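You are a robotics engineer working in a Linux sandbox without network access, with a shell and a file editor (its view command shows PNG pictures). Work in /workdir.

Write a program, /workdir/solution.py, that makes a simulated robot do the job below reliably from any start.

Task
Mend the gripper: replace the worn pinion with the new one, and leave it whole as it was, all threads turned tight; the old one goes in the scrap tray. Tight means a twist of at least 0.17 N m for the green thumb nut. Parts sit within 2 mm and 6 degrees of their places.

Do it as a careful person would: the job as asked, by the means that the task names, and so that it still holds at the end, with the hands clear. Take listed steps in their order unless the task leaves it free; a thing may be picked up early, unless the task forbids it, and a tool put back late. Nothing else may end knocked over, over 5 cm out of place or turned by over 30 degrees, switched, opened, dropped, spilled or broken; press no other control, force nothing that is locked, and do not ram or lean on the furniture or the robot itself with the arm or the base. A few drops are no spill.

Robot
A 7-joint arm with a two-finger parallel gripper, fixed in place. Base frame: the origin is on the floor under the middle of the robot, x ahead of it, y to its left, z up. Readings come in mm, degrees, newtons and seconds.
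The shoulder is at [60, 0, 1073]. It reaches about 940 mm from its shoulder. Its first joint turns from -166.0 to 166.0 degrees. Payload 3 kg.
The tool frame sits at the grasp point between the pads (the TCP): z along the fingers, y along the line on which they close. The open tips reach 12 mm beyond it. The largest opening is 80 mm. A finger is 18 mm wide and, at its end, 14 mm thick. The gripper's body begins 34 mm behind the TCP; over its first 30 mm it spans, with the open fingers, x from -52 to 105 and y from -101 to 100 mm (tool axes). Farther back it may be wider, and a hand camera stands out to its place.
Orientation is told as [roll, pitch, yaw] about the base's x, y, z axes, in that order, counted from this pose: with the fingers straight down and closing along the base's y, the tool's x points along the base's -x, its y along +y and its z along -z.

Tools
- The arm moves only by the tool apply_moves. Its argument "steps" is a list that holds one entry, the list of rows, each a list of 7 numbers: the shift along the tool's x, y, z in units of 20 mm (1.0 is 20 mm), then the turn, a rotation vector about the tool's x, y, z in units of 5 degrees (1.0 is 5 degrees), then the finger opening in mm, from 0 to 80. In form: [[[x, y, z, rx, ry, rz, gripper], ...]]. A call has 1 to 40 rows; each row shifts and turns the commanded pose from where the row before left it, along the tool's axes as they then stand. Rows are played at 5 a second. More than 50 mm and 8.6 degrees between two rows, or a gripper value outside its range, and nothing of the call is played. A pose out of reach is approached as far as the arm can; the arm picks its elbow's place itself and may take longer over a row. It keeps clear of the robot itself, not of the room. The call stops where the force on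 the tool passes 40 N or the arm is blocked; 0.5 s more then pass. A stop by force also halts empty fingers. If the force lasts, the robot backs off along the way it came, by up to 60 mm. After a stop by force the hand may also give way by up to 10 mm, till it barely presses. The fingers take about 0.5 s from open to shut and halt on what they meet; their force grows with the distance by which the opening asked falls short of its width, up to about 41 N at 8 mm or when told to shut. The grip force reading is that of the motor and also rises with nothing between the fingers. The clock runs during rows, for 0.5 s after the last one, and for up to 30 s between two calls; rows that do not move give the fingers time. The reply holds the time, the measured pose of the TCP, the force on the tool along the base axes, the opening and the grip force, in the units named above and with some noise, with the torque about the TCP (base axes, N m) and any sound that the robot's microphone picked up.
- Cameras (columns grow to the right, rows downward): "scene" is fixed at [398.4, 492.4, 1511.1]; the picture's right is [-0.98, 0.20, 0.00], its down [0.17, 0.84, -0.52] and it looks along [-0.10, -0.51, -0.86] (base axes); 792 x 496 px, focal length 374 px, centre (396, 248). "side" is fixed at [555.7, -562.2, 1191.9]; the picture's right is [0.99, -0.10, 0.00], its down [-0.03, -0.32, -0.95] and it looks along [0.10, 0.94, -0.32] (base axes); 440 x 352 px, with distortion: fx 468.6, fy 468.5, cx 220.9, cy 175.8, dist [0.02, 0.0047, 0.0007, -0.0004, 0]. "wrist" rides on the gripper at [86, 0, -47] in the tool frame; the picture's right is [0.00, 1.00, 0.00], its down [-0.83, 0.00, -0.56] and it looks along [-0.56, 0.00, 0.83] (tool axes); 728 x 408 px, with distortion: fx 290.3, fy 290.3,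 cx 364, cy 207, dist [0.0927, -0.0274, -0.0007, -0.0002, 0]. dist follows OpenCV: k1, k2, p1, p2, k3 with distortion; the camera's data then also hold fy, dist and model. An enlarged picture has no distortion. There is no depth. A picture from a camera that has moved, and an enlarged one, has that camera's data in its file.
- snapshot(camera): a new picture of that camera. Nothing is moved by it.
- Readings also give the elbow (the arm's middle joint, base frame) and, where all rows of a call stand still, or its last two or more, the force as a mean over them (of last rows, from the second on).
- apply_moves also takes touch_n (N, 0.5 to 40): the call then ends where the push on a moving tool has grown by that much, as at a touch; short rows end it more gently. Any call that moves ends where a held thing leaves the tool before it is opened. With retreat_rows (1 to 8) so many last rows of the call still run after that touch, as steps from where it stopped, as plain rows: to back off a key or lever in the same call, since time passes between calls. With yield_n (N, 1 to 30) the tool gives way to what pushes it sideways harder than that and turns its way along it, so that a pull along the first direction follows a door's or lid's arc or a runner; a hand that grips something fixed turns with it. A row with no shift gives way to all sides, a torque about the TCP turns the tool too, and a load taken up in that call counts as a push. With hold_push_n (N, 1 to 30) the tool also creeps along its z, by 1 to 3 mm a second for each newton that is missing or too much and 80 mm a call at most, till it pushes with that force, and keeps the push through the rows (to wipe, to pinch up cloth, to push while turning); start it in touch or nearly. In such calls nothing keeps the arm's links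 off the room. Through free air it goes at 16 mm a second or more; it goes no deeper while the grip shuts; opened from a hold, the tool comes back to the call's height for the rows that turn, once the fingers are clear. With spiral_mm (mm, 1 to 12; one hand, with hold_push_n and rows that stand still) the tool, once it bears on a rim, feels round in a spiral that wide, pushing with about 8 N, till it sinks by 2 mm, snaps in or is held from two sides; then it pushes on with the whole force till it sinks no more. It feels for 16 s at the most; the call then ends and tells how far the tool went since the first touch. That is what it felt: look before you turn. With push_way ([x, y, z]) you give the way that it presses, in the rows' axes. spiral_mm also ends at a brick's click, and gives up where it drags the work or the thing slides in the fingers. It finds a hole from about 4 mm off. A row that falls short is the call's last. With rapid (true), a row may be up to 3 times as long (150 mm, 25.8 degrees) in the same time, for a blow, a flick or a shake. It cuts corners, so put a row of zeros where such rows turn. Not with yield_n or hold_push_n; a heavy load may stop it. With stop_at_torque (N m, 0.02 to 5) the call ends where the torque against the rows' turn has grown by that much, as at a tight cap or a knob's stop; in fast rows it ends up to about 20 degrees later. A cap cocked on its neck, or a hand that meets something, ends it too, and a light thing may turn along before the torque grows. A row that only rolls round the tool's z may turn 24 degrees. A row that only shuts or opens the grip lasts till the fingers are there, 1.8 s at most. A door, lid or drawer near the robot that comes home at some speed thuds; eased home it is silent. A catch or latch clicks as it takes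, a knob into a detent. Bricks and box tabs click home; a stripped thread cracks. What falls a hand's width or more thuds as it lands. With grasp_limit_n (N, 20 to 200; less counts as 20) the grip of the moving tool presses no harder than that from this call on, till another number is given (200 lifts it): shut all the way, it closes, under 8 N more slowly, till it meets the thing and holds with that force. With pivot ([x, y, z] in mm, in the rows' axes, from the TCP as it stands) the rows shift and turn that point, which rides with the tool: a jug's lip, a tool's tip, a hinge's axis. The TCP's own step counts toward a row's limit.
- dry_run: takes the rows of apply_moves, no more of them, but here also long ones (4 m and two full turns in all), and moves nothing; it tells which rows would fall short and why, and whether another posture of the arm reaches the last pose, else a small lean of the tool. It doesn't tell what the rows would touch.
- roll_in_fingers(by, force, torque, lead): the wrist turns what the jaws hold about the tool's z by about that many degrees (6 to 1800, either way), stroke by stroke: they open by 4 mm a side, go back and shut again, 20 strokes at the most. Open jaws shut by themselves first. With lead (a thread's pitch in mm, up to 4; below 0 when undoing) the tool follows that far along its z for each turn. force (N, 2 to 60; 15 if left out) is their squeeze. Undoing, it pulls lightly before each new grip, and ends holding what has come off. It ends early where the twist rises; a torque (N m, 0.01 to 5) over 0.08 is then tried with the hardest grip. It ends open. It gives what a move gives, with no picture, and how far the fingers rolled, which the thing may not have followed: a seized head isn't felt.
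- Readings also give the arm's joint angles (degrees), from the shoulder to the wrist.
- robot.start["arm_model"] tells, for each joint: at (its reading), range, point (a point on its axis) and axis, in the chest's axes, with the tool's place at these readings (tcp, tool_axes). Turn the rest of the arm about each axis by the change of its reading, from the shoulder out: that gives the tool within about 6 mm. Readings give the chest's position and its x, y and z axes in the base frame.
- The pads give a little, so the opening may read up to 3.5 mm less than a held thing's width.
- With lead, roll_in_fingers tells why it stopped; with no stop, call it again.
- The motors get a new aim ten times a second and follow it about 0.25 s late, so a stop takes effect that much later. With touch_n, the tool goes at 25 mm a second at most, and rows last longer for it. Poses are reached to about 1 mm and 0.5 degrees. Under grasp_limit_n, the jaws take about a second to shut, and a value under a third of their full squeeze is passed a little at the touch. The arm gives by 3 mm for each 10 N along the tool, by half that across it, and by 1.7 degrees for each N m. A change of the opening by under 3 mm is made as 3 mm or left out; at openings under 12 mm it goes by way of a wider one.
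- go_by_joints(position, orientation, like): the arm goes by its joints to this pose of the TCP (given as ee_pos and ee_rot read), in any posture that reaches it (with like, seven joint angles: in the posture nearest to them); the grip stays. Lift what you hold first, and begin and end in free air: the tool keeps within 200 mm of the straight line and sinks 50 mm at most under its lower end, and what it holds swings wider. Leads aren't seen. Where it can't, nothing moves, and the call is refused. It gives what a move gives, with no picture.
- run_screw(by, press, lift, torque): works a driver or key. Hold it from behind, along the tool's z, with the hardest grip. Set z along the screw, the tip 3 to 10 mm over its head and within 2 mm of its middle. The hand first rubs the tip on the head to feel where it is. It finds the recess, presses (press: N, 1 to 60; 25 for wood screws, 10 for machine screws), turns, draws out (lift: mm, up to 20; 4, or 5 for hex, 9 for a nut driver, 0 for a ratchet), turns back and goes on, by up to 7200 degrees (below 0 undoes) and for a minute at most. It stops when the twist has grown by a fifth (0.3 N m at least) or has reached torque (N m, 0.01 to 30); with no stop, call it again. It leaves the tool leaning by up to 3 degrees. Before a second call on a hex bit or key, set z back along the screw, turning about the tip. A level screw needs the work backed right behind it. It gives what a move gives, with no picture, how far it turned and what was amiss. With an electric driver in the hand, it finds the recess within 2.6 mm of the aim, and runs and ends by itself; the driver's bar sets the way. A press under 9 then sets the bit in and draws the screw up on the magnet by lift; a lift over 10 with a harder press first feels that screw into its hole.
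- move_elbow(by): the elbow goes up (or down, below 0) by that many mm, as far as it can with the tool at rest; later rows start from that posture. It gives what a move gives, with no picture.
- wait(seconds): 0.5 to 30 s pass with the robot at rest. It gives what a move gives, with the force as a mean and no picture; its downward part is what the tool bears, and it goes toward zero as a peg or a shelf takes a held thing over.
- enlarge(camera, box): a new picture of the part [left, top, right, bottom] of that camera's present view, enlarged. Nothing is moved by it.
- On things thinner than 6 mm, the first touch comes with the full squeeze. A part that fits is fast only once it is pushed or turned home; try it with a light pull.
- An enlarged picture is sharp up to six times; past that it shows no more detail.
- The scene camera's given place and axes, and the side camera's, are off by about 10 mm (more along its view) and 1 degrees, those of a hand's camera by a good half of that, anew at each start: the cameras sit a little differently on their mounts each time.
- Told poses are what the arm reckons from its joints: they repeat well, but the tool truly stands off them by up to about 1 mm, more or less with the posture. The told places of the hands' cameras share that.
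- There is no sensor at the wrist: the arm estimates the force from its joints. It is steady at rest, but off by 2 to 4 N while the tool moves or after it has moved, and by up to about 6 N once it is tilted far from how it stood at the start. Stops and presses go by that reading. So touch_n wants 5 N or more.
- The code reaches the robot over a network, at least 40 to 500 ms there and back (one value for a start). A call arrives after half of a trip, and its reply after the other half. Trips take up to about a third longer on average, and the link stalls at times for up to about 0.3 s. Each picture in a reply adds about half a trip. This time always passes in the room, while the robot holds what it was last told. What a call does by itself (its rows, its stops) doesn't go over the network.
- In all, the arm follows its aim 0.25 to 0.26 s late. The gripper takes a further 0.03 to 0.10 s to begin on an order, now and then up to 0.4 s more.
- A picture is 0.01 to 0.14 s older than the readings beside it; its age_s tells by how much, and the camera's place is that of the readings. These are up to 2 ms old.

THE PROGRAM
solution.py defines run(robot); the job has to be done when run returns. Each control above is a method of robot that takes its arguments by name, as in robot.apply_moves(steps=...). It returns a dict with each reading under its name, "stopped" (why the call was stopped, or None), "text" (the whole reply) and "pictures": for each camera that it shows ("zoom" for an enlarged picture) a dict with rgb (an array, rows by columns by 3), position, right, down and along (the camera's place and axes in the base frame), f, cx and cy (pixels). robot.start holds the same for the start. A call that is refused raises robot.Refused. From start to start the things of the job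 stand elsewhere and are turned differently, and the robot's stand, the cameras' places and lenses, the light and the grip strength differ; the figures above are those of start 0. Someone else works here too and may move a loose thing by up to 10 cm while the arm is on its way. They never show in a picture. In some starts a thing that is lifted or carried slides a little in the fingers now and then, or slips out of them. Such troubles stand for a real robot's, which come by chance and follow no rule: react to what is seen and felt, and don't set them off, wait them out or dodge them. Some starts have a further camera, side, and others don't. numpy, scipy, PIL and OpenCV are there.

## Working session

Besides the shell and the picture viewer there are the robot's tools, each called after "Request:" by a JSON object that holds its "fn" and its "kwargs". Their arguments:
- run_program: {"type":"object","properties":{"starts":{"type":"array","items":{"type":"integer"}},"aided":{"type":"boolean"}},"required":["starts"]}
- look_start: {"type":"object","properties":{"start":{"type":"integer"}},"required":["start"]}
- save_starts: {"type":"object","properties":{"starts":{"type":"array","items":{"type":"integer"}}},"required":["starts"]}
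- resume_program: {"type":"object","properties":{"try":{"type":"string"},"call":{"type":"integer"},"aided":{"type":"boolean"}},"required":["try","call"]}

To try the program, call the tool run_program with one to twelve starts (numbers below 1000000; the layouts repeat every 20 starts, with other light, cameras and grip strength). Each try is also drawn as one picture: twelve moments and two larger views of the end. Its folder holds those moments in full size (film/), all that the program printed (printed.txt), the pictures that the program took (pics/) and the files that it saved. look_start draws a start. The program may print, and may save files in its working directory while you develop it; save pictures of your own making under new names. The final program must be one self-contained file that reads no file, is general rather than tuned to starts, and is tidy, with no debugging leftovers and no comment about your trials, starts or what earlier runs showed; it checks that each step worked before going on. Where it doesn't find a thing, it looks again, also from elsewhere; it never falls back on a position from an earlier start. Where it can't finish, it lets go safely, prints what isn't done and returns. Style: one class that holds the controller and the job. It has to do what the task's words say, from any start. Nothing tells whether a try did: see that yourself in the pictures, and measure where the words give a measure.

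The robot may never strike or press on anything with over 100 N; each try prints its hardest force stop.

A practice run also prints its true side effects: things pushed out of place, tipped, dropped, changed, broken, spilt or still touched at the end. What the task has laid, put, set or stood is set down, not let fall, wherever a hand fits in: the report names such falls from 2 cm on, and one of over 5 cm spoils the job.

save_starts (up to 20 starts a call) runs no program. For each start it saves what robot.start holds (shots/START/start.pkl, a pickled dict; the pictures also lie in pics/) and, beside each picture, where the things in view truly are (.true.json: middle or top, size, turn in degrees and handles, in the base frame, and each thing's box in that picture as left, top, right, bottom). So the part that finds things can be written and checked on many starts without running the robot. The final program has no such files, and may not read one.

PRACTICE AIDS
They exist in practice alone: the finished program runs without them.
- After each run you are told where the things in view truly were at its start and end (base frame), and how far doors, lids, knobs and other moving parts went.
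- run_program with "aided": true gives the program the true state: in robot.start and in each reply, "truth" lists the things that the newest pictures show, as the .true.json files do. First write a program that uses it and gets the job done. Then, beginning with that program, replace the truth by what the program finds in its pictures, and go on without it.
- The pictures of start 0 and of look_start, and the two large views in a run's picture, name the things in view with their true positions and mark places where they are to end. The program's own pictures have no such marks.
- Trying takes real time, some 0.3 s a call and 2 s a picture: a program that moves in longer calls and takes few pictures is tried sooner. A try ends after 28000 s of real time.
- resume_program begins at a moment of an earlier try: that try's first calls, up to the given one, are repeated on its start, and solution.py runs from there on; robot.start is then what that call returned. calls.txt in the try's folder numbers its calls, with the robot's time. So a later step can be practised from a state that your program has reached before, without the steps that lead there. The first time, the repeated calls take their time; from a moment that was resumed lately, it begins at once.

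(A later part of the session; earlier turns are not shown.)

```bash
cd /workdir && sed -n 420,860p main.py
```

```text
        pixels = np.float32(self.project(view, points))
        return cv2.remap(np.float32(image), pixels, None, cv2.INTER_LINEAR)

    def covered(self, view, solids):
        """The pixels that show any of these convex solids."""
        return paint(view.rgb.shape, [self.project(view, solid) for solid in solids
                                      if ((solid - view.position) @ view.axes[2] > 5).all()])

    @staticmethod
    def finger_solids(view, grown):
        return [corners(box, grown) @ view.tool.T + view.tcp for box in fingers(view.opening)]

    def unhidden(self, view):
        """The pixels that show neither the unit nor the fingers nor what they hold."""
        solids = self.finger_solids(view, 3) + self.solids(part for part in self.parts if part.mounted)
        if self.held:
            solids.append((self.held.cloud @ self.held.hand_axes.T + self.held.hand_place) @ view.tool.T + view.tcp)
        return cv2.dilate(np.uint8(self.covered(view, solids) | view.blank), np.ones((5, 5))) == 0

    @staticmethod
    def tint(view):
        """Redness, blueness and lightness of each pixel, as logarithms."""
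        red, green, blue = cv2.split(np.log(cv2.GaussianBlur(np.float32(view.rgb), (0, 0), .8) + 6))
        return np.dstack([red - green, blue - green, (red + green + blue) / 3])

    def mask(self, view, colour):
        """The pixels of a colour. All but green are judged against the table's colour."""
        if colour == 'green':
            red, green, blue = cv2.split(cv2.GaussianBlur(np.float32(view.rgb), (0, 0), .8))
            return green - 1.1 * np.maximum(red, blue) > 5
        red, blue, light = cv2.split(self.tint(view) - self.table_colour)
        shade = np.minimum(light, 0)
        return {'table': (abs(red + .03 * shade) < .1) & (blue < .13) & (blue > .55 * shade - .3) & (light > -1.4),
                'white': (abs(red + .08) < .2) & (blue > .15) & (light > -.9),
                'black': (abs(red) < .35) & ((light < -1.45) | (light < -.7) & (blue > .45 * light + .4)),
                'brass': (red > 0) & (red < .4) & (blue < .55 * shade - .45),
                'brown': (red > .15) & (red < .6) & (blue > -1.3) & (light < -.5),
                'red': (red > .8) & (blue > -1.)}[colour]

    def edges(self, view, part, place, axes):
        """Samples of the edges that the part shows in this view: those of its face, and its outline."""
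        solids, samples = [solid @ axes.T + place for solid in part.solids], [part.face]
        bare = ~self.covered(view, solids + self.finger_solids(view, 1))
        for solid, placed in zip(part.solids, solids):
            order = cv2.convexHull(np.float32(self.project(view, placed)), None, True, False)[:, 0]
            line = solid[np.r_[order, order[0]]]
            run = np.r_[0, np.cumsum(np.linalg.norm(np.diff(line, axis=0), axis=1))]
            marks = np.arange(0, run[-1], np.sqrt(part.radius) / 2.5)
            rim = outline(np.transpose([np.interp(marks, run, values) for values in line.T]),
                          (view.position - place) @ axes)
            samples.append(rim[self.sample(view, bare, (rim[None, :, :3] - rim[:, 3:]) @ axes.T + place)[0] > .9])
        return np.vstack(samples)

    def match(self, view, part, place, axes, freedoms, band=1.):
        """Move a part's edges to where the picture shows them. Returns place, axes and a score.

        freedoms lists (shift, turn, count): a step for each mm of band, and how many of them to try
        each way. The search is repeated with ever narrower bands.
        """
        steps = np.array([np.r_[shift, spin] for shift, spin, _ in freedoms])
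        counts = [count for *_, count in freedoms]
        image = np.sqrt(np.float32(view.rgb) + 4)
        scale = view.focal / ((place - view.position) @ view.axes[2])
        while band > .03:
            edges, width = self.edges(view, part, place, axes), max(band, .15, .9 / scale)
            smooth = cv2.GaussianBlur(image, (0, 0), max(.6, .45 * width * scale))
            moves = band * np.array(list(product(*(range(-n, n + 1) for n in counts)))) @ steps
            places = place + moves[:, :3]
            turns = Rotation.from_rotvec(moves[:, 3:], degrees=True).as_matrix() @ axes
            outside, inside, deeper = (
                self.sample(view, smooth, (edges[:, :3] + k * width * edges[:, 3:]) @ turns.transpose(0, 2, 1)
                            + places[:, None]) for k in (-1, 1, 3))
            across, within = (np.tanh(np.linalg.norm(d, axis=-1) / 2) for d in (outside - inside, inside - deeper))
            scores = (across - within / 2).mean(1)
            best = scores.argmax()
            place, axes, band, counts = places[best], turns[best], band / 2, [2] * len(counts)
        return place, axes, scores[best]

    @staticmethod
    def shifts(ways, count):
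        return [(way, 0 * Z, count) for way in ways]

    @staticmethod
    def twist(part, axis, degrees, band=1.):
        """The freedom of a part to turn about this axis by so much each way; a round one needs none."""
        step = np.degrees(1 / part.radius)
        return [(0 * Z, axis * step, int(min(degrees, part.period / 2) / step / band) + 1)] if part.period else []

    def shows(self, view, part, place, axes):
        """The share of the part's pixels that have its colour."""
        pixels = self.covered(view, [solid @ axes.T + place for solid in part.solids])
        return (self.mask(view, part.colour) & pixels).sum() / max(pixels.sum(), 1)

    # ---- Finding the unit

    def green_spots(self, view):
        """Middle and radius of each green spot that lies whole in the picture."""
        _, _, stats, middles = cv2.connectedComponentsWithStats(np.uint8(self.mask(view, 'green')))
        size = np.array(view.rgb.shape[1::-1])
        return [(middle, np.sqrt(stat[4] / np.pi)) for stat, middle in zip(stats[1:], middles[1:])
                if stat[4] > 25 and (stat[:2] > 1).all() and (stat[:2] + stat[2:4] < size - 1).all()]

    def nut_pair(self, views):
        """Two green things of a nut's size that stand level and as far apart as the studs, or None."""
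        sights = [[(view, self.ray(view, middle), radius) for middle, radius in self.green_spots(view)]
                  for view in views]
        things = []
        for these, those in combinations(sights, 2):
            for pair in product(these, those):
                (first, one, _), (second, other, _) = pair
                if one @ other > .99:
                    continue
                ranges = np.linalg.lstsq(np.c_[one, -other], second.position - first.position, rcond=None)[0]
                ends = first.position + ranges[0] * one, second.position + ranges[1] * other
                radii = np.array([radius * r * (way @ view.axes[2]) ** 1.5 / view.focal
                                  for (view, way, radius), r in zip(pair, ranges)])
                miss = np.linalg.norm(ends[0] - ends[1])
                if miss < 12 and (abs(radii - 12.5) < 4).all():
                    things.append((np.mean(ends, 0), miss / 3 + abs(radii - 12.5).sum()))
        best, lowest_cost = None, np.inf
        for (one, flaw), (other, more) in combinations(things, 2):
            errors = abs(np.linalg.norm(one - other) - 2 * STUD), abs(one[2] - other[2])
            if max(errors) < 9 and sum(errors) + flaw + more < lowest_cost:
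                best, lowest_cost = (one, other), sum(errors) + flaw + more
        return best

    def set_frame(self, top, yaw):
        """Place the unit by the point between the tops of its nuts."""
        outward = heading(top - SHOULDER)
        self.yaw = outward + wrap(yaw - outward, 180)
        self.origin, self.axes = top - self.nuts[0].seat[2] * Z, turn(self.yaw)
        for part in self.parts:
            if part.mounted:
                part.place, part.axes = self.world(part.seat), self.axes

    def over(self, local, yaw=0., lean=0.):
        return np.r_[self.world(local), 0, lean, self.yaw + yaw]

    def find_unit(self):
        """Look round from high up till the nuts are seen from two places, then from over them."""
        level, first = SHOULDER[2] + 60, heading(self.pose[:3] - SHOULDER)
        self.move(at_height(self.pose, level), 80)
        views = []
        for radius, aside in product((430, 540), (0, 20, -20, 40, -40, 60, -60, 80, -80)):
            if abs(first + aside) > 75:
                continue
            self.move(np.r_[at_height(SHOULDER + turn(first + aside) @ X * radius, level), 0, -8, first + aside])
            views.append(self.look())
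            pair = self.nut_pair(views)
            if pair is None:
                continue
            self.set_frame(np.mean(pair, 0) + 4 * Z, heading(pair[1] - pair[0]))
            self.take_overviews()
            closer = self.nut_pair(self.overviews)
            if closer is not None:
                self.set_frame(np.mean(closer, 0) + 4 * Z, heading(closer[1] - closer[0]))
                return
            views = []
            self.move(at_height(self.pose, level))
        raise RuntimeError('the gripper to be mended was not found')

    def take_overviews(self):
        self.overviews = []
        for x, y, lean in ((0, -170, 0), (-130, 0, 12), (0, 170, 0)):
            for pose in self.within_reach(self.over([x, y, 370], lean=lean)):
                self.travel(pose, None if self.held else 80)
                self.overviews.append(self.look())
                self.square_arm()

    def adjust(self, sightings, heights_known):
        """Fit the camera's mount and the unit's place to where the nuts were seen."""
        top = self.world(self.nuts[0].seat * Z)

        def errors(guess):
            self.mount = guess[:6]
            self.set_frame(guess[6:9], guess[9])
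            misses = [(self.project(self.aim(s.view), self.world(s.local)) - s.pixel) * s.mm for s in sightings]
            return np.r_[np.ravel(misses), guess[:3] * .02, guess[3:6] * .3, (guess[8] - top[2]) * 20 * heights_known]
        fit = least_squares(errors, np.r_[self.mount, top, self.yaw], loss='soft_l1', f_scale=.4)
        return np.median(abs(errors(fit.x)[:2 * len(sightings)]))

    def calibrate(self):
        """Measure the camera's mount and the unit's place: by sight from all round, the height by touch."""
        sightings = []
        for yaw, ahead, aside, z in ((0, 10, 80, 230), (0, 10, -80, 230), (0, 0, 0, 185), (-60, 20, 0, 195),
                                     (40, 30, 0, 270), (90, 30, 70, 215), (90, 30, -70, 215), (150, 10, 0, 215),
                                     (90, 20, 0, 180)):
            poses = self.within_reach(self.over(turn(yaw) @ [ahead, aside, z], yaw))
            if not poses:
                continue
            self.travel(poses[0])
            view = self.look(self.world([0, 0, 105]), 75)
            spots = self.green_spots(view)
            for nut in self.nuts:
                local = nut.seat - 4.5 * Z
                mm = (self.world(local) - view.position) @ view.axes[2] / view.focal
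                near = [middle for middle, radius in spots if 9 < radius * mm < 19
                        and np.linalg.norm(middle - self.project(view, self.world(local))) * mm < 35]
                if len(near) == 1:
                    sightings.append(Record(view=view, nut=nut, local=local, pixel=near[0], mm=mm))
        if len(sightings) < 8:
            raise RuntimeError('the nuts were not seen well enough')
        self.adjust(sightings, False)
        top = self.world(self.bridge.seat)[2] + TIP
        self.travel(self.over(self.bridge.seat + (TIP + 35) * Z, 90), 0)
        if self.feel(top - 20, 1.5, 6):
            raise RuntimeError('the bridge was not felt where it was seen')
        self.origin[2] += self.measured()[2] - top
        self.move(at_height(self.pose, self.pose[2] + 30))
        for _ in range(2):
            self.adjust(sightings, True)
            for s in sightings:
                place, _, s.score = self.match(s.view, s.nut, s.nut.place, self.axes, self.shifts([X, Y], 4))
                s.local, s.pixel = s.nut.seat, self.project(s.view, place)
        sightings = [s for s in sightings if s.score > .3]
        if len(sightings) < 8 or self.adjust(sightings, True) > .6:
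            raise RuntimeError('the sightings of the nuts do not agree')

    # ---- Finding what is on the table

    def chart(self):
        """Map the bare table, the tray and what else stands about, from the overviews."""
        places = self.map_places(0)
        views = [self.aim(view) for view in self.overviews]
        if self.table_colour is None:
            round_unit = self.world(np.vstack([circle(radius, 90) for radius in range(90, 200, 10)]))
            before = round_unit[self.local(round_unit)[:, 0] < 40][None]
            self.table_colour = np.median(np.hstack([self.sample(v, self.tint(v), before) for v in views])[0], 0)
        free, seen = np.zeros((2, CELLS, CELLS), bool)
        for view in views:
            unhidden = self.unhidden(view)
            free |= self.sample(view, unhidden & self.mask(view, 'table'), places) > .5
            seen |= self.sample(view, unhidden & (cv2.dilate(np.uint8(self.mask(view, 'red')), np.ones((7, 7))) == 0),
                                places) > .9
        self.free = self.largest(cv2.morphologyEx(np.uint8(free), cv2.MORPH_OPEN, np.ones((3, 3))))
        self.table = self.depth(self.footprint(places[self.free])) > 12
        beside_unit = self.footprint(self.world(corners((-70, 70, -80, 80, 0, 0))))
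        blocked = seen & ~self.free & ~beside_unit & np.logical_or.accumulate(self.free)
        self.blocked = cv2.morphologyEx(np.uint8(blocked), cv2.MORPH_OPEN, np.ones((4, 4))) > 0
        self.find_tray(views)
        for part in self.parts:
            if part.place is not None:
                self.note(part, part.place, part.axes)

    @staticmethod
    def largest(cells):
        count, labels, stats, _ = cv2.connectedComponentsWithStats(np.uint8(cells), connectivity=4)
        return labels == 1 + stats[1:, 4].argmax() if count > 1 else labels > 0

    @staticmethod
    def depth(cells):
        """How far each of these cells is from the nearest other one."""
        return cv2.distanceTransform(np.uint8(cells), cv2.DIST_L2, 5) * CELL

    def find_tray(self, views):
        """The tray covers the cells that look red both at its rim and at its foot."""
        red = np.zeros((CELLS, CELLS), bool)
        for view in views:
            mask = self.mask(view, 'red')
            red |= np.all([self.sample(view, mask, self.map_places(z)) > .5 for z in (4, TRAY_HEIGHT)], 0)
        red = self.largest(red & (self.depth(~self.free) < 60))
        if red.sum() * CELL ** 2 < 2000:
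            return False
        self.tray = self.footprint(self.map_places(0)[red])
        return True

    def floor(self, place):
        return self.origin[2] + TRAY_FLOOR * self.tray[self.cell(place)]

    def note(self, part, place, axes):
        """Enter a part on the map."""
        part.place, part.axes = place, axes
        self.blocked &= cv2.dilate(np.uint8(self.footprint(part.cloud @ axes.T + place)), np.ones((13, 13))) == 0

    def patches(self, view, part):
        """The pixels of the part's colour that have the table behind them."""
        rays = self.ray(view, np.indices(view.rgb.shape[1::-1]).T)
        ground = view.position + rays * (self.origin[2] - view.position[2]) / np.minimum(rays[..., 2:], -.01)
        return self.mask(view, part.colour) & self.table[self.cell(ground)]

    def candidates(self, part, least=.6):
        """Places on the table where the overviews show a patch of the part's colour and size."""
        places, votes = self.map_places(part.height / 2), np.zeros((CELLS, CELLS), np.float32)
        reach = np.hypot(*np.mgrid[-45:46, -45:46]) * CELL
        core, ring = reach < min(part.radius, 12) - 2, abs(reach - part.radius - 16) < 4
        for view in self.overviews:
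            patches = self.sample(view, self.patches(view, part) & self.unhidden(view), places)
            votes += np.maximum(cv2.filter2D(patches, -1, core / core.sum() - 2 * ring / ring.sum()), 0)
        votes *= (1 - cv2.filter2D(np.float32(self.blocked | ~self.table), -1, ring / ring.sum())) ** 2
        votes *= self.depth(~(self.free | self.tray)) < 35
        away = np.linalg.norm(places - self.origin, axis=-1)
        votes *= np.clip(2.2 - away / 250, .3, 1) * (away > part.radius + 45)
        found = []
        while votes.max() > least and len(found) < 4:
            place = places[np.unravel_index(votes.argmax(), votes.shape)]
            votes[np.linalg.norm(places - place, axis=-1) < part.radius + 14] = 0
            if not any(other is not part and other.place is not None and other.colour == part.colour
                       and np.linalg.norm((other.place - place)[:2]) < 12 for other in self.parts):
                found.append(place)
        return found

    def look_down(self, target, radius, distance, without=None, yaw=None, slant=14):
        """Look at a place from about this slant and yaw, as far as reach and surroundings allow."""
        opening = self.opening if self.held else 50
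        relief, body, options = self.relief(without) + self.origin[2], self.body(opening), []
        rim = circle(min(radius, 16), 8, 1) + target
        for way, (lean, more), farther in product(self.yaws(target), ((0, 0), (0, 10), (20, -14), (-15, 16)),
                                                  (0, 40, 90)):
            eye = target + (distance + farther) * turn(way, -slant - more) @ Z
            sight = np.linspace(rim, eye[None].repeat(8, 0), 40)[3:]
            hidden = (relief[self.cell(sight)] > sight[..., 2]).any(0).mean()
            off = abs(way - self.pose[5]) / 8 if yaw is None else abs(wrap(way - yaw)) / 2
            options.append(Record(cost=more + 2 * abs(lean) + farther / 2 + off + 200 * hidden, body=body,
                                  pose=np.r_[eye - turn(way, lean) @ FINGERS_DOWN @ self.eye, 0, lean, way]))
        best = self.best_option(options, self.heights(), MARGINS[-1])
        if best is None:
            return None
        self.travel(best.pose, opening)
        return self.look(target, radius)

    def shows_hub(self, view, place, axes):
        """Whether a nut shows the ring of its hub where it should have a plain face."""
        rings = np.array([circle(radius, 48) for radius in np.arange(5.5, 10.3, .5)]) @ axes.T + place
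        light = self.sample(view, np.log(cv2.GaussianBlur(np.float32(view.rgb[..., 1]), (0, 0), 1.2) + 6), rings)
        return np.median(abs(np.diff(light, axis=0)).max(0)) > .055

    def inspect(self, part, place, axes):
        """Whether a close look finds the part upright near this place; if so, it is noted."""
        across = heading(axes[:, 1]) if part is self.bridge else None
        view = self.look_down(place, part.radius + 20, 135 + part.radius, part, across)
        if view is None:
            return False
        freedoms = self.shifts([X, Y], 6) + self.twist(part, Z, 15, 1.5)
        place, axes, score = self.match(view, part, place, axes, freedoms, 1.5)
        if (score < .25 or self.shows(view, part, place, axes) < .5
                or part in self.nuts and self.shows_hub(view, place, axes)):
            return False
        self.note(part, place, axes)
        return True

    def evidence(self, view, part, target):
        """A coarse picture of how much each pixel speaks for the part, or against it."""
        twins = [solid @ other.axes.T + other.place for other in self.parts for solid in other.solids
                 if other is not part and other.place is not None and other.colour == part.colour]
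        votes = (2. * self.patches(view, part) - 1) * np.where(self.unhidden(view), 1, .5)
        votes[self.covered(view, twins + self.finger_solids(view, 1))] = -.2
        shrink = min((target - view.position) @ view.axes[2] / view.focal * 7 / np.sqrt(part.radius), 1)
        votes = cv2.resize(np.float32(votes), None, fx=shrink, fy=shrink, interpolation=cv2.INTER_AREA)
        return Record(votes=votes - .5 * cv2.GaussianBlur(votes, (0, 0), 8), position=view.position, axes=view.axes,
                      focal=view.focal * shrink, centre=(view.centre + .5) * shrink - .5)

    def overlap(self, sight, solids):
        """The sum of the votes under these solids."""
        hulls = [self.project(sight, solid) for solid in solids]
        low = np.maximum(np.vstack(hulls).min(0), 0).astype(int)
        high = np.maximum(np.vstack(hulls).max(0) + 2, 0).astype(int)
        votes = sight.votes[low[1]:high[1], low[0]:high[0]]
        return votes[paint(votes.shape, [hull - low for hull in hulls])].sum() if votes.size else 0.

    def fit_shape(self, sights, part, middle, seed):
        """Place and axes of the part, in any attitude near this middle, that suit this evidence best."""
        on_unit = self.local(middle)[2] > 50
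        ground = cv2.erode(np.minimum(self.relief(part), 58) * ~self.blocked, np.ones((5, 5))) * on_unit
        corner_points = np.vstack(part.solids)

        def placed(guess):
            axes = Rotation.from_euler('ZYZ', guess[3:], degrees=True).as_matrix()
            return middle + guess[:3] + axes[:, 2] * part.height / 2, axes

        def misfit(guess):
            place, axes = placed(guess)
            solids = [solid @ axes.T + place for solid in part.solids]
            points = corner_points @ axes.T + place
            gap = (points[:, 2] - ground[self.cell(points)] - self.floor(middle)).min()
            return (100 * max(-gap - .5, 0) + 15 * np.clip(gap - 1, 0, 12) * (not on_unit)
                    - np.mean([self.overlap(sight, solids) for sight in sights]))
        reach = 4 + part.radius / 2
        fit = differential_evolution(misfit, [(-reach, reach)] * 3 + [(-200, 200), (-10, 190), (-100, 100)],
                                     strategy='randtobest1bin', maxiter=120, recombination=.9, seed=seed, polish=False)
        return placed(fit.x)

    def right_way_up(self, view, part, place, axes):
        """Settle what outlines leave open: which way up a nut lies. The collar is the same either way."""
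        if part is self.collar or part in self.nuts and abs(axes[2, 2]) > .8:
            down, up = sorted([(place, axes), (place - 8.7 * axes[:, 2], axes @ turn(0, 180))],
                              key=lambda way: way[1][2, 2])
            place, axes = down if part in self.nuts and self.shows_hub(view, *up) else up
        return place, max(axes, axes @ turn(180), key=lambda way: way[:, 0] @ part.axes[:, 0])

    def likeness(self, views, part, place, axes):
        """How well the part's edges show in these views; zero if its colour doesn't."""
        if np.median([self.shows(view, part, place, axes) for view in views]) < .55:
            return 0.
        return np.mean([self.match(view, part, place, axes, self.shifts(view.axes[:2], 1))[2] for view in views])

    def survey(self, part, target, spread):
        """Look from several sides for the part, in any attitude and within spread mm of the target.

        Returns whether it was found; if so, it is noted.
        """
        outward, radius = heading(target - SHOULDER), spread + part.radius
        views = [self.look_down(target, radius, 125 + radius, part, outward + aside, slant)
                 for aside, slant in ((0, 14), (-90, 36), (0, 36), (90, 36), (180, 36))]
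        views = [view for view in views if view is not None]
        sights = [self.evidence(view, part, target) for view in views]
        grid = lattice(at_height(target - spread, self.origin[2] + 4), at_height(target + spread, target[2] + 25), 3)
        grid = grid.reshape(len(grid), -1, 3)
        votes = sum(self.sample(sight, cv2.GaussianBlur(sight.votes, (0, 0), 6), grid) for sight in sights)
        if len(views) < 3 or votes.max() < 0:
            return False
        middle = grid[np.unravel_index(votes.argmax(), votes.shape)]
        if spread > 2 * part.radius + 20:
            return self.survey(part, middle, 20)
        for seed in range(6 if part is self.bridge else 3):
            place, axes = self.right_way_up(views[0], part, *self.fit_shape(sights, part, middle, seed))
            if self.likeness(views, part, place, axes) > (.35 if part is self.bridge else .2):
                self.note(part, place, axes)
                top = self.floor(place) + part.height
                if tilt(axes) < 15 and abs(place[2] - top) < 3:
                    self.inspect(part, at_height(place, top), turn(heading(axes[:, 0])))
                return True
        return False

    def locate(self, part):
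        """Find a loose part: where it was last, else anywhere on the table, else on or close by the unit."""
        if part.place is not None and (self.survey(part, part.place - part.axes[:, 2] * part.height / 2, 40)
                                       if tilt(part.axes) else self.inspect(part, part.place, part.axes)):
            return
        for least in (.6, .3):
            part.place = None
            self.take_overviews()
            self.chart()
            if any(self.survey(part, place, 20) for place in self.candidates(part, least)):
                return
            if self.survey(part, self.world(80 * Z), 90):
                return
        raise RuntimeError('it was not found')

    def look_at_seat(self, part):
        """See and note whether the part is on its shaft or studs. Returns how far it is off its seat."""
        seat = self.world(part.seat)
```

```bash
cd /workdir && sed -n 860,1271p main.py
```

```text
        seat = self.world(part.seat)
        for ahead, yaw in ((0, 0), (10, 30)):
            self.travel(self.over(at_height(part.seat + ahead * X, 150 + part.radius / 2), yaw), 50)
            view = self.look(seat - 5 * Z, part.radius + 12)
            freedoms = self.shifts([Z], 9) + self.shifts([self.axes[:, 1]], 1) + self.twist(part, Z, 13)
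            place, axes, score = self.match(view, part, seat + 6 * Z, self.axes, freedoms)
            part.mounted = score > .2 and self.shows(view, part, place, axes) > .5
            if part.mounted:
                part.place, part.axes = at_height(seat, max(place[2], seat[2])), axes
                return abs(place[2] - seat[2])
        part.place = None
        return np.inf

    def jaw_places(self):
        """Where the tops of the unit's two jaws are along their travel."""
        self.travel(self.over([10, 0, 185]), 50)
        view = self.look(self.world(JAW_TOP * Z), 40)
        return np.array([self.local(self.match(view, JAW, self.world([0, y, JAW_TOP]), self.axes,
                                               self.shifts([self.axes[:, 1]], 12), .5)[0])[1] for y in JAW_PLACES])

    # ---- Handling

    def take(self, part, grip):
        """Shut the fingers on a part that is known to be between them. Returns whether they hold it."""
        site, _, part.span = grip
        self.grip(0)
        if abs(self.reply['grip_width'] - part.span) > 3:
            self.grip(min(max(self.reply['grip_width'], part.span) + 12, 80))
            return False
        pose = self.measured()
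        back = tool_axes(pose).T
        part.hand_axes = back @ part.axes
        part.hand_place = back @ (part.place - pose[:3]) * [1, 0, 1] - site * part.hand_axes[1, 2] * Y
        part.place, part.mounted, self.held = None, False, part
        return True

    def carried(self, pose):
        """Place and axes of the held part with the hand at this pose."""
        axes = tool_axes(pose)
        return pose[:3] + axes @ self.held.hand_place, axes @ self.held.hand_axes

    def check_hold(self):
        """Look how the held part has slid or turned in the fingers. Returns whether it was made out."""
        part = self.held
        view = self.look(self.carried(self.pose)[0] - 6 * Z, min(part.radius, 25) + 10)
        across = view.tool.T[:2] if part is self.bridge else view.tool.T[1:2]
        freedoms = self.shifts([Z], 7) + self.shifts(across, 1) + self.twist(part, Z, 12)
        place, axes, score = self.match(view, part, view.tcp + view.tool @ part.hand_place - 2 * Z,
                                        view.tool @ part.hand_axes, freedoms)
        if score > .18:
            part.hand_place, part.hand_axes = (place - view.tcp) @ view.tool, view.tool.T @ axes
        return score > .18

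    def release(self):
        width, self.held = self.held.span, None
        self.grip(width + 10)

    def grasps(self, part):
        """The ways to take a part where it is. Those that can't set it upright at once cost more, as do
        those with little slack in the opening, or with the site near the edge of the pads.
        """
        for grip in part.grips:
            site, way, width = grip
            ups = np.array([turn(0, lean)[2] for lean in LEANS
                            if (self.hand @ (turn(0, lean) @ FINGERS_DOWN)[2]).min() > -max(part.height + site, 14)])
            axis = part.axes @ (Z if way is None else way)
            bodies = {slack: self.body(width + slack) for slack in (14, 8)}
            for yaw, lean in product(self.yaws(part.place), LEANS):
                wanted = turn(yaw) @ Y
                line = wanted - axis * (axis @ wanted) if way is None else axis * (axis @ wanted)
                if np.linalg.norm(line) < .92 or abs(line[2]) > .35:
                    continue
                roll = np.degrees(np.arcsin(line[2] / np.linalg.norm(line) / np.cos(np.radians(lean))))
                angles = np.r_[roll, lean, yaw + wrap(heading(line) - heading(turn(yaw, lean, roll) @ Y))]
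                tool = turn(*angles[::-1])
                left = np.degrees(np.arccos(min((ups @ tool.T @ part.axes[:, 2]).max(), 1)))
                cost = 4 * left + abs(lean) / 2 + abs(roll) + abs(yaw - self.pose[5]) / 20
                square = grip is part.grips[0] and tilt(part.axes) == 0 == lean and (way is None or axis @ line < 0)
                for slack, beside in product(bodies, (0, -6, 6)):
                    straight = square and not beside
                    for back in [part.rise - site] if straight else (2, 6, 8, 10, 11.5, 13):
                        place = part.place + site * part.axes[:, 2] + tool @ [beside, 0, back]
                        inset = min(TIP - back, 9 - abs(beside))
                        extra = 0 if straight else 90 - 4 * inset + 20 * max(1 - inset, 0) + abs(beside)
                        yield Record(cost=cost + extra - 3 * slack, pose=np.r_[place, angles], body=bodies[slack],
                                     grip=grip, opening=width + slack, straight=straight)

    def best_grasp(self, part):
        """The best grasp whose fingers come down clear of the part and of what it lies on."""
        cloud, floor = part.cloud @ part.axes.T + part.place, self.floor(part.place)
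        swept = np.vstack([cloud - rise * Z for rise in range(0, 31, 6)])

        def allowed(grasp):
            axes = tool_axes(grasp.pose)
            if min((self.hand @ axes[2]).min() - 3, (grasp.body @ axes[2]).min() - 1) < floor - grasp.pose[2]:
                return False
            x, y, z = ((swept - grasp.pose[:3]) @ axes).T
            return not ((abs(x) < 10) & (z < TIP + .5) & (z > -40) & ((abs(y) > grasp.grip[2] / 2 + 3) | (z < -31))).any()
        best = self.best_option(self.grasps(part), self.heights(part), 0, allowed)
        if best is None:
            raise RuntimeError('there is no room to take it')
        return best

    def pick(self, part):
        """Take a loose part. One that is to be fitted is laid anew till it can stand straight in the fingers."""
        for _ in range(12):
            self.locate(part)
            grasp = self.best_grasp(part)
            self.travel(grasp.pose, grasp.opening, stay_high=True)
            if self.feel(grasp.pose[2] + 8, 5):
                self.feel(grasp.pose[2])
            if self.measured()[2] > grasp.pose[2] + 2:
                self.missed.append(grasp.pose)
                continue
            if grasp.straight:
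                view = self.look(part.place, min(part.radius, 25) + 10)
                place, _, score = self.match(view, part, part.place, part.axes, self.shifts([X, Y], 4))
                if score < .15 or np.linalg.norm(place - part.place) > 3.5:
                    continue
            if not self.take(part, grasp.grip):
                self.missed.append(grasp.pose)
                continue
            if grasp.straight or part is self.worn:
                return
            self.raise_clear()
            self.lay_aside()
        raise RuntimeError('it could not be taken')

    def raise_clear(self):
        if not self.feel(self.pose[2] + self.held.lift + 3, 3, 15):
            raise RuntimeError('it is stuck')

    def pose_to_put(self, spots, least):
        """The best pose that brings the held part down on one of these (cost, spot).

        The part is as upright as can be; if it has to tip, then toward the robot, where it is easiest to right.
        """
        part, body, options = self.held, self.body(self.opening), []
        spots = sorted(spots, key=lambda spot: spot[0])[:60]
        for yaw, lean in product(self.yaws(self.origin), LEANS):
            pose = np.r_[0, 0, 0, 0, lean, yaw]
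            place, axes = self.carried(pose)
            foot = at_height(place - axes[:, 2] * part.height / 2, (body @ tool_axes(pose)[2]).min())
            if (self.hand @ tool_axes(pose)[2]).min() < foot[2] + 3:
                continue
            awkward = max(abs(wrap(heading(axes[:, 0]) - self.yaw)) - 40, 0) * (part is self.bridge)
            outward = axes[:2, 2] @ self.axes[:2, 0]
            cost = 4 * tilt(axes) + 20 * outward + awkward / 2 + abs(yaw - self.pose[5]) / 20
            options += [Record(cost=cost + more, pose=pose + np.r_[spot - foot, 0, 0, 0], body=body)
                        for more, spot in spots]
        best = self.best_option(options, self.heights(), least)
        return None if best is None else best.pose

    def put_down(self, pose, early):
        """Lower the held part till it bears, at most so much too early, and let go. Returns whether it did."""
        part, z, doubt = self.held, pose[2], 8
        self.travel(pose, stay_high=True)
        before = self.carried(self.pose)[0][2]
        if tilt(part.hand_axes) > 179 and part is not self.worn and self.check_hold():
            z, doubt = z + before - self.carried(self.pose)[0][2], 0
        if self.feel(z + 8 + doubt, 5):
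            self.feel(z - 5 - doubt, 1.5, 6)
        if not -4 - doubt < self.measured()[2] - z < early + doubt:
            self.move(at_height(self.pose, self.pose[2] + 20))
            return False
        place, axes = self.carried(self.measured())
        self.release()
        if tilt(axes) < 8:
            place, axes = at_height(place, self.floor(place) + part.height), turn(heading(axes[:, 0]))
        self.note(part, place, axes)
        return True

    def lay_aside(self):
        """Set the held part down on bare table with room all round: near by, or where it is easy to right."""
        part = self.held
        for _ in range(3):
            room = self.depth(self.free & ~self.tray & (self.relief() == 0))[::8, ::8] - part.radius
            places, roomy = self.map_places(0)[::8, ::8], room > 20
            if tilt(part.hand_axes) > 179:
                costs = np.linalg.norm(places - self.pose[:3], axis=-1) - 4 * np.minimum(room, 50)
            else:
                costs = abs(np.linalg.norm(places - SHOULDER, axis=-1) - EASY_REACH) - 4 * np.minimum(room, 80)
            pose = self.pose_to_put(zip(costs[roomy], places[roomy]), MARGINS[-1])
            if pose is not None and self.put_down(pose, 4):
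                return
            self.take_overviews()
            self.chart()
        raise RuntimeError('no place was found to lay it down')

    def look_at_tray(self):
        """Put the tray on the map as a close look shows it. Returns that view."""
        for _ in range(3):
            if self.tray.any():
                view = self.look_down(self.map_places(TRAY_HEIGHT)[self.tray].mean(0), 110, 220)
                area = self.tray.sum()
                if view is not None and self.find_tray([view]) and self.tray.sum() > .7 * area:
                    return view
            self.take_overviews()
            self.chart()
        raise RuntimeError('the scrap tray was not found')

    def scrap(self):
        """Set the worn pinion down in the tray, and see that it lies there."""
        worn = self.worn
        for _ in range(5):
            view, depth = self.look_at_tray(), self.depth(self.tray)
            if self.held:
                places, inside = self.map_places(TRAY_FLOOR)[::3, ::3], depth[::3, ::3] > 24
                pose = self.pose_to_put(zip(-2 * depth[::3, ::3][inside], places[inside]), 2)
                if pose is not None:
                    self.put_down(pose, 12)
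                continue
            if worn.place is None or self.shows(view, worn, worn.place, worn.axes) < .3:
                self.locate(worn)
            if depth[self.cell(worn.place)] > 8:
                return
            self.pick(worn)
        raise RuntimeError('it could not be put in the tray')

    # ---- The job

    def stroke_ends(self, nut):
        return heading(self.world(nut.seat) - SHOULDER) + np.array(YAW_RANGE) + [1, -1]

    def reach_in(self, pose, opening):
        """Bring the open fingers down round something on the unit."""
        self.travel(pose, opening, stay_high=True)
        if not (self.feel(pose[2] + 6, 5, 9) and self.feel(pose[2], 2, 9)):
            raise RuntimeError('something is in the way of the fingers')

    def unscrew(self, nut):
        """Undo a nut stroke by stroke, till it comes away with a light pull."""
        start, end = self.stroke_ends(nut)
        rise = PITCH * (end - start) / 360
        self.reach_in(np.r_[nut.place + nut.rise * Z, 0, 0, start], nut.width + 10)
        for _ in range(14):
            self.spin(end, 0)
            z, place = self.pose[2], nut.place + rise * Z
            if self.local(place)[2] - nut.seat[2] > THREAD - 1:
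                nut.place = place
                if not self.take(nut, nut.grips[0]):
                    break
                if self.feel(z + 9, 1, 8):
                    return
            nut.place, nut.mounted, self.held = place, True, None
            self.move(at_height(self.pose, z + rise), nut.width + 10)
            self.spin(start, nut.width + 10)
        raise RuntimeError('it did not come off')

    def lift_off(self, part):
        self.reach_in(np.r_[part.place + part.rise * Z, 0, 0, self.yaw + 90], part.width + 10)
        if not self.take(part, part.grips[0]):
            raise RuntimeError('it is not in its place')
        self.raise_clear()

    def remove(self, part):
        """Take a part off the unit, or up from where it fell, and put it away."""
        if part.mounted:
            (self.unscrew if part.colour == 'green' else self.lift_off)(part)
        elif part is not self.worn:
            self.pick(part)
        (self.scrap if part is self.worn else self.lay_aside)()

    def pose_on_seat(self, yaw):
        """The pose near this yaw that has the held part on its seat."""
        part = self.held
        if part.period:
            axes = self.carried(np.r_[0, 0, 0, 0, 0, yaw])[1]
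            yaw += wrap(self.yaw - heading(axes[:, 0]), part.period)
        return np.r_[self.world(part.seat) - self.carried(np.r_[0, 0, 0, 0, 0, yaw])[0], 0, 0, yaw]

    def thread_on(self, yaw, short=0.):
        """Lower the held part over its shaft or studs, to so far short of its seat."""
        part = self.held
        self.travel(self.pose_on_seat(yaw) + np.r_[0, 0, part.lift + 12, 0, 0, 0], stay_high=True)
        for twist in (0, 1, -1):
            if not self.check_hold():
                raise RuntimeError('it is askew in the fingers')
            pose = self.pose_on_seat(yaw) + np.r_[0, 0, 0, 0, 0, twist * 70 / part.radius]
            goal = pose[2] + short
            self.move(at_height(pose, pose[2] + part.lift + 12), step=10)
            self.feel(pose[2] + part.lift + 3, 4)
            self.feel(goal - 3, 1.5)
            if self.measured()[2] > goal + 1.5:
                self.play([self.pose] * 3, 0, hold_push_n=8, spiral_mm=3)
            if self.measured()[2] > goal + 1.5:
                self.feel(goal - 3, 1.5)
            if self.measured()[2] < goal + 1.5:
                return
            self.move(at_height(self.pose, pose[2] + part.lift + 12), step=5)
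        raise RuntimeError('it does not go on')

    def let_go_on_unit(self):
        part = self.held
        part.place, part.axes = self.carried(self.measured())
        part.mounted = True
        self.release()

    def screw_on(self, nut):
        """Set the held nut on its stud, run it down stroke by stroke and turn it tight."""
        end, start = self.stroke_ends(nut)
        sink = PITCH * (start - end) / 360
        self.thread_on(start, THREAD)
        z = self.pose_on_seat(start)[2] + THREAD - 1
        self.play([at_height(self.pose_on_seat(yaw), z) for yaw in np.linspace(start, end, 37)], 0)
        self.let_go_on_unit()
        strokes = int((THREAD + .2) / sink) + 1
        for stroke in range(1, strokes + 3):
            over = nut.rise + max(THREAD - (stroke + .5) * sink, 0)
            self.move(np.r_[self.world(nut.seat + over * Z), 0, 0, self.pose[5]])
            self.spin(start, nut.width + 10)
            tight = stroke >= strokes and self.tighten(end)
            if stroke < strokes:
                self.spin(end, 0)
            self.grip(nut.width + 10)
            if tight:
                return
        raise RuntimeError('it did not get tight')

    def tighten(self, end):
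        """Grip and turn on in small steps. Returns whether the twist was thrice well over the one asked."""
        slack = self.reply['moment'][2]
        self.grip(0)
        slack, count = (slack + self.reply['moment'][2]) / 2, 0
        while count < 3 and self.pose[5] - 5 > end:
            self.play([self.pose - [0, 0, 0, 0, 0, 5]], 0)
            count += self.reply['moment'][2] - slack > 1.4 * TIGHT
        return count == 3

    def restore_jaws(self):
        """See that the unit's jaws stand as they did at first. One that doesn't is slid back between the fingers."""
        aims = self.jaws.copy()
        for attempt in range(5):
            errors = self.jaw_places() - self.jaws
            side = abs(errors).argmax()
            if abs(errors[side]) < 1:
                return
            aims[side] -= errors[side] * (attempt > 1)
            self.reach_in(self.over([0, aims[side], JAW_TOP + 6]), 26 + 2 * abs(errors[side]))
            self.grip(0)
            self.grip(26)
        raise RuntimeError('the jaws of the gripper do not stand as they did')

    def fit(self, part):
        """Put a part in its place, and see that it is there. One that sits wrongly comes off first."""
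        if part.mounted:
            self.remove(part)
        if part is self.new:
            self.restore_jaws()
        self.pick(part)
        if part.colour == 'green':
            self.screw_on(part)
        else:
            self.thread_on(self.yaw + 90)
            self.let_go_on_unit()
        if self.look_at_seat(part) > 1.6:
            raise RuntimeError('it is not seated')
        if part is self.new:
            self.restore_jaws()

    def free_hand(self):
        """Lay down what the hand holds, or open it and draw it up."""
        if self.held:
            self.raise_clear()
            self.lay_aside()
        self.grip(min(max(self.reply['grip_width'] + 10, 33), 80))
        self.feel(self.pose[2] + 30, 5, 15)

    def persist(self, step, part):
        """Do a step with a part. After a trouble, free the hand, see where the part is and try again."""
        for attempt in range(4):
            try:
                if attempt:
                    self.free_hand()
                    if part.mounted or part.place is None:
                        self.look_at_seat(part)
                return step(part)
            except RuntimeError as trouble:
                print(f'Trouble with the {part.name}: {trouble}.')
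        raise RuntimeError(f'the troubles with the {part.name} did not end')

    def mend(self):
        steps = [(self.remove, part) for part in (*self.nuts, self.bridge, self.collar, self.worn)]
        steps += [(self.fit, part) for part in (self.new, self.collar, self.bridge, *self.nuts)]
        try:
            self.find_unit()
            self.calibrate()
            self.chart()
            for place in self.candidates(self.new)[:1]:
                self.note(self.new, place + self.new.height / 2 * Z, self.axes)
            self.jaws = self.jaw_places()
            while steps:
                self.persist(*steps[0])
                del steps[0]
            self.restore_jaws()
            print('The gripper is mended.')
        except (RuntimeError, self.robot.Refused) as trouble:
            print(f'Stopped: {trouble}.')
            print('Not done:', ', '.join(f'{step.__name__} the {part.name}' for step, part in steps) or 'the last check')
        self.withdraw()

    def withdraw(self):
        try:
            self.free_hand()
            if self.origin is not None:
                self.travel(at_height(self.pose, self.origin[2] + 300) * [1, 1, 1, 0, 0, 1], 80)
        except (RuntimeError, self.robot.Refused) as trouble:
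            print(f'The hand could not be drawn clear: {trouble}.')


def run(robot):
    Mender(robot).mend()
```

Request:
{"fn": "resume_program", "kwargs": {"try": "runs/023_start53", "call": 324}}

```text
start 53: the program ran to its end; ended at 900 s after 165 calls; force stops 0; side effects: none; picture: runs/024_start53/film.png
truly, at the start (base frame, mm): gripper jaw middle [646.0, 362.0, 811.0], turned -45.0 degrees; gripper jaw middle [620.0, 367.0, 811.0], turned 135.0 degrees; pinion middle [536.0, 390.0, 731.0], turned -163.0 degrees; brass collar middle [633.0, 364.0, 804.0], turned -45.0 degrees; gripper bridge middle [633.0, 364.0, 810.0], turned -45.0 degrees; green thumb nut middle [599.0, 330.0, 822.0], turned -45.0 degrees; green thumb nut middle [667.0, 398.0, 822.0], turned -45.0 degrees; worn pinion middle [633.0, 364.0, 789.0], turned -45.0 degrees; scrap top [803.0, 223.0, 724.0], turned -45.0 degrees; USB cable connector middle [699.0, -53.0, 723.0], turned -135.0 degrees; USB cable connector middle [775.0, -46.0, 723.0], turned 45.0 degrees; USB cable middle [778.0, -56.0, 722.0]
truly, at the end (base frame, mm): gripper jaw middle [646.0, 362.0, 811.0], turned -45.0 degrees; gripper jaw middle [620.0, 367.0, 811.0], turned 135.0 degrees; pinion middle [633.0, 364.0, 789.0], turned -46.0 degrees; brass collar middle [633.0, 364.0, 804.0], turned -45.0 degrees; gripper bridge middle [633.0, 364.0, 810.0], turned -45.0 degrees; green thumb nut middle [599.0, 330.0, 822.0], turned -14.0 degrees; green thumb nut middle [520.0, 472.0, 726.0], turned 155.0 degrees; worn pinion middle [808.0, 221.0, 735.0], turned -107.0 degrees; scrap top [803.0, 223.0, 724.0], turned -45.0 degrees; scrap tray middle [803.0, 223.0, 734.0], turned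 -45.0 degrees; gripper leaflet middle [721.0, 566.0, 853.0], turned -42.0 degrees; USB cable connector middle [699.0, -53.0, 723.0], turned -135.0 degrees; USB cable connector middle [775.0, -46.0, 723.0], turned 45.0 degrees; USB cable middle [778.0, -56.0, 722.0]
t: 708.8
ee_pos: [598.8, 330.2, 830.3]
ee_rot: [0.1, -0.1, -144.6]
contact_force: [-0.1, 0.6, 0.9]
moment: [0.07, 0.08, 0.25]
grip_width: 32.7
finger_force: 0.1
joint angles: [-11.7, 47.0, 47.5, 105.7, -45.9, 48.9, -156.2]
elbow: [335.8, 5.1, 1248.2]
joints allow a turn about the tool's z of: [330.0, -60.0]
chest position: [0.1, -0.0, 1073.0]
chest axes: [[1.0, 0.0, -0.0001], [0.0, 1.0, 0.0001], [0.0001, -0.0001, 1.0]]
open yaw -144.6 w32.7 g0 first 0.25 mean 0.32 sd 0.01
shut yaw -144.8 w22.5 g42 first 0.27 mean 0.25 sd 0.06
turn yaw -149.1 w22.5 g42 first 0.50 mean 0.35 sd 0.07
turn yaw -154.2 w22.5 g42 first 0.62 mean 0.44 sd 0.07
turn yaw -159.2 w22.8 g42 first 0.23 mean 0.10 sd 0.05
turn yaw -164.6 w22.8 g42 first 0.11 mean 0.04 sd 0.04
turn yaw -169.5 w22.8 g42 first 0.37 mean 0.19 sd 0.04
turn yaw -174.5 w22.5 g42 first 0.18 mean 0.05 sd 0.04
turn yaw -179.2 w22.5 g42 first 0.42 mean 0.27 sd 0.05
turn yaw 176.0 w22.5 g42 first 0.55 mean 0.34 sd 0.03
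turn yaw 170.5 w22.8 g42 first 0.09 mean -0.03 sd 0.04
turn yaw 165.5 w23.1 g42 first 0.29 mean 0.16 sd 0.04
turn yaw 160.5 w22.8 g42 first 0.30 mean 0.06 sd 0.04
turn yaw 155.4 w22.5 g42 first 0.08 mean -0.01 sd 0.03
turn yaw 150.9 w22.5 g43 first 0.44 mean 0.28 sd 0.05
turn yaw 146.0 w22.5 g43 first 0.43 mean 0.26 sd 0.06
open yaw 145.1 w32.7 g0 first 0.06 mean 0.05 sd 0.01
free yaw 140.2 w32.7 g0 first 0.27 mean 0.27 sd 0.00
free yaw 135.3 w32.7 g0 first 0.07 mean 0.01 sd 0.01
free yaw 130.3 w32.7 g0 first 0.12 mean 0.12 sd 0.01
free yaw 125.3 w32.7 g0 first 0.24 mean 0.24 sd 0.00
t: 900.4
ee_pos: [599.2, 330.4, 830.8]
ee_rot: [0.0, -0.1, 125.4]
contact_force: [-1.0, 2.6, -0.2]
mean force: [-1.0, 2.78, -0.24]
moment: [-0.27, 0.03, 0.24]
grip_width: 32.7
finger_force: 0.1
joint angles: [0.9, 39.3, 32.6, 107.2, -30.3, 42.4, -74.9]
elbow: [313.0, 48.0, 1273.0]
chest position: [-0.0, 0.1, 1073.0]
chest axes: [[1.0, 0.0, 0.0], [0.0, 1.0, 0.0], [0.0, 0.0, 1.0]]
```

```bash
cd /workdir && grep -n "stop_at_torque\|roll_in_fingers" old/*.py *.py | head -20; cat > solution.py <<'E'
import numpy as np
def run(robot):
    def rows(deg, n, opening, **k):
        return robot.apply_moves(steps=[[[0, 0, 0, 0, 0, deg / 5, opening]] * n], **k)
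    def back(r, yaw0):
        d = (r['ee_rot'][2] - yaw0 + 180) % 360 - 180
        rows(0, 1, 33)
        return rows(d / 4, 4, 33)
    yaw0 = robot.start['ee_rot'][2]
    for opening in (33, 0):
        for T in (.1, .17, .25, .35, .5, .7):
            out = []
            for k in range(3):
                a = rows(0, 1, opening)
                r = rows(3, 14, opening, stop_at_torque=T)
                d = (a['ee_rot'][2] - r['ee_rot'][2] + 180) % 360 - 180
                out.append(f"{'STOP' if r['stopped'] else 'ran'} {d:.0f}deg m {a['moment'][2]:.2f}->{r['moment'][2]:.2f}")
                last = r['stopped']
                back(r, yaw0)
            print(opening, T, out, last)
E
```

```text
old/e2.py:30:    r=robot.roll_in_fingers(by=-1800,force=20,lead=-1.0,torque=0.5); a.log('roll',r)
old/e3.py:7:        r=robot.roll_in_fingers(by=-1800,force=20,lead=-1.0,torque=0.5); a.log('roll',r); a.sync()
old/e6.py:77:            r=robot.roll_in_fingers(by=720,force=20,lead=1.0,torque=0.3); a.log('roll',r); a.sync(); a.g=36
old/e8.py:75:            r=robot.roll_in_fingers(by=720,force=20,lead=1.0,torque=0.3); a.log('roll',r); a.sync(); a.g=36
lib.py:47:        if 'out of reach' in r['text'] or (r['stopped'] and not ('touch_n' in kw or 'stop_at_torque' in kw or 'hold_push_n' in kw)): raise RuntimeError('stopped')
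```

Request:
{"fn": "resume_program", "kwargs": {"try": "runs/023_start53", "call": 324}}

```text
start 53: the program ran to its end; ended at 935 s after 144 calls; force stops 0; side effects: none; picture: runs/025_start53/film.png
truly, at the start (base frame, mm): gripper jaw middle [646.0, 362.0, 811.0], turned -45.0 degrees; gripper jaw middle [620.0, 367.0, 811.0], turned 135.0 degrees; pinion middle [536.0, 390.0, 731.0], turned -163.0 degrees; brass collar middle [633.0, 364.0, 804.0], turned -45.0 degrees; gripper bridge middle [633.0, 364.0, 810.0], turned -45.0 degrees; green thumb nut middle [599.0, 330.0, 822.0], turned -45.0 degrees; green thumb nut middle [667.0, 398.0, 822.0], turned -45.0 degrees; worn pinion middle [633.0, 364.0, 789.0], turned -45.0 degrees; scrap top [803.0, 223.0, 724.0], turned -45.0 degrees; USB cable connector middle [699.0, -53.0, 723.0], turned -135.0 degrees; USB cable connector middle [775.0, -46.0, 723.0], turned 45.0 degrees; USB cable middle [778.0, -56.0, 722.0]
truly, at the end (base frame, mm): gripper jaw middle [646.0, 362.0, 811.0], turned -45.0 degrees; gripper jaw middle [620.0, 367.0, 811.0], turned 135.0 degrees; pinion middle [633.0, 364.0, 789.0], turned -46.0 degrees; brass collar middle [633.0, 364.0, 804.0], turned -45.0 degrees; gripper bridge middle [633.0, 364.0, 810.0], turned -45.0 degrees; green thumb nut middle [599.0, 330.0, 822.0], turned -17.0 degrees; green thumb nut middle [520.0, 472.0, 726.0], turned 155.0 degrees; worn pinion middle [808.0, 221.0, 735.0], turned -107.0 degrees; scrap top [803.0, 223.0, 724.0], turned -45.0 degrees; scrap tray middle [803.0, 223.0, 734.0], turned -45.0 degrees; gripper leaflet middle [721.0, 566.0, 853.0], turned -42.0 degrees; USB cable connector middle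 [699.0, -53.0, 723.0], turned -135.0 degrees; USB cable connector middle [775.0, -46.0, 723.0], turned 45.0 degrees; USB cable middle [778.0, -56.0, 722.0]
33 0.1 ['ran 42deg m 0.32->0.20', 'STOP 38deg m 0.19->-0.03', 'ran 42deg m 0.35->0.17'] None
33 0.17 ['STOP 36deg m 0.07->0.12', 'ran 42deg m 0.32->0.20', 'STOP 5deg m -0.03->0.11'] stopped in row 3: the torque grew by the amount asked; the commanded pose is now the measured one
33 0.25 ['ran 42deg m 0.14->0.06', 'ran 42deg m 0.16->0.11', 'ran 42deg m 0.19->0.29'] None
33 0.35 ['ran 42deg m 0.24->0.20', 'ran 42deg m 0.09->0.08', 'ran 42deg m 0.08->0.23'] None
33 0.5 ['ran 42deg m 0.31->0.24', 'ran 42deg m 0.30->0.18', 'ran 42deg m 0.12->0.11'] None
33 0.7 ['ran 42deg m 0.09->0.22', 'ran 42deg m 0.25->0.16', 'ran 42deg m 0.16->0.11'] None
0 0.1 ['STOP 1deg m 0.04->0.05', 'STOP 1deg m 0.15->0.02', 'STOP 2deg m 0.12->-0.08'] stopped in row 2: the torque grew by the amount asked; the commanded pose is now the measured one
0 0.17 ['STOP 3deg m 0.10->-0.22', 'STOP 2deg m 0.05->-0.10', 'STOP 2deg m 0.07->-0.08'] stopped in row 3: the torque grew by the amount asked; the commanded pose is now the measured one
0 0.25 ['STOP 3deg m 0.20->-0.13', 'STOP 3deg m 0.14->-0.15', 'STOP 2deg m 0.26->-0.05'] stopped in row 3: the torque grew by the amount asked; the commanded pose is now the measured one
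0 0.35 ['STOP 37deg m 0.17->0.00', 'STOP 5deg m 0.10->0.00', 'STOP 13deg m 0.12->-0.01'] stopped in row 5: the torque grew by the amount asked; the commanded pose is now the measured one
0 0.5 ['STOP 6deg m 0.04->0.23', 'STOP 40deg m 0.06->0.18', 'STOP 16deg m 0.07->0.25'] stopped in row 7: the torque grew by the amount asked; the commanded pose is now the measured one
0 0.7 ['ran 41deg m -0.04->0.36', 'ran 42deg m 0.10->0.69', 'ran 41deg m 0.20->0.68'] None
```

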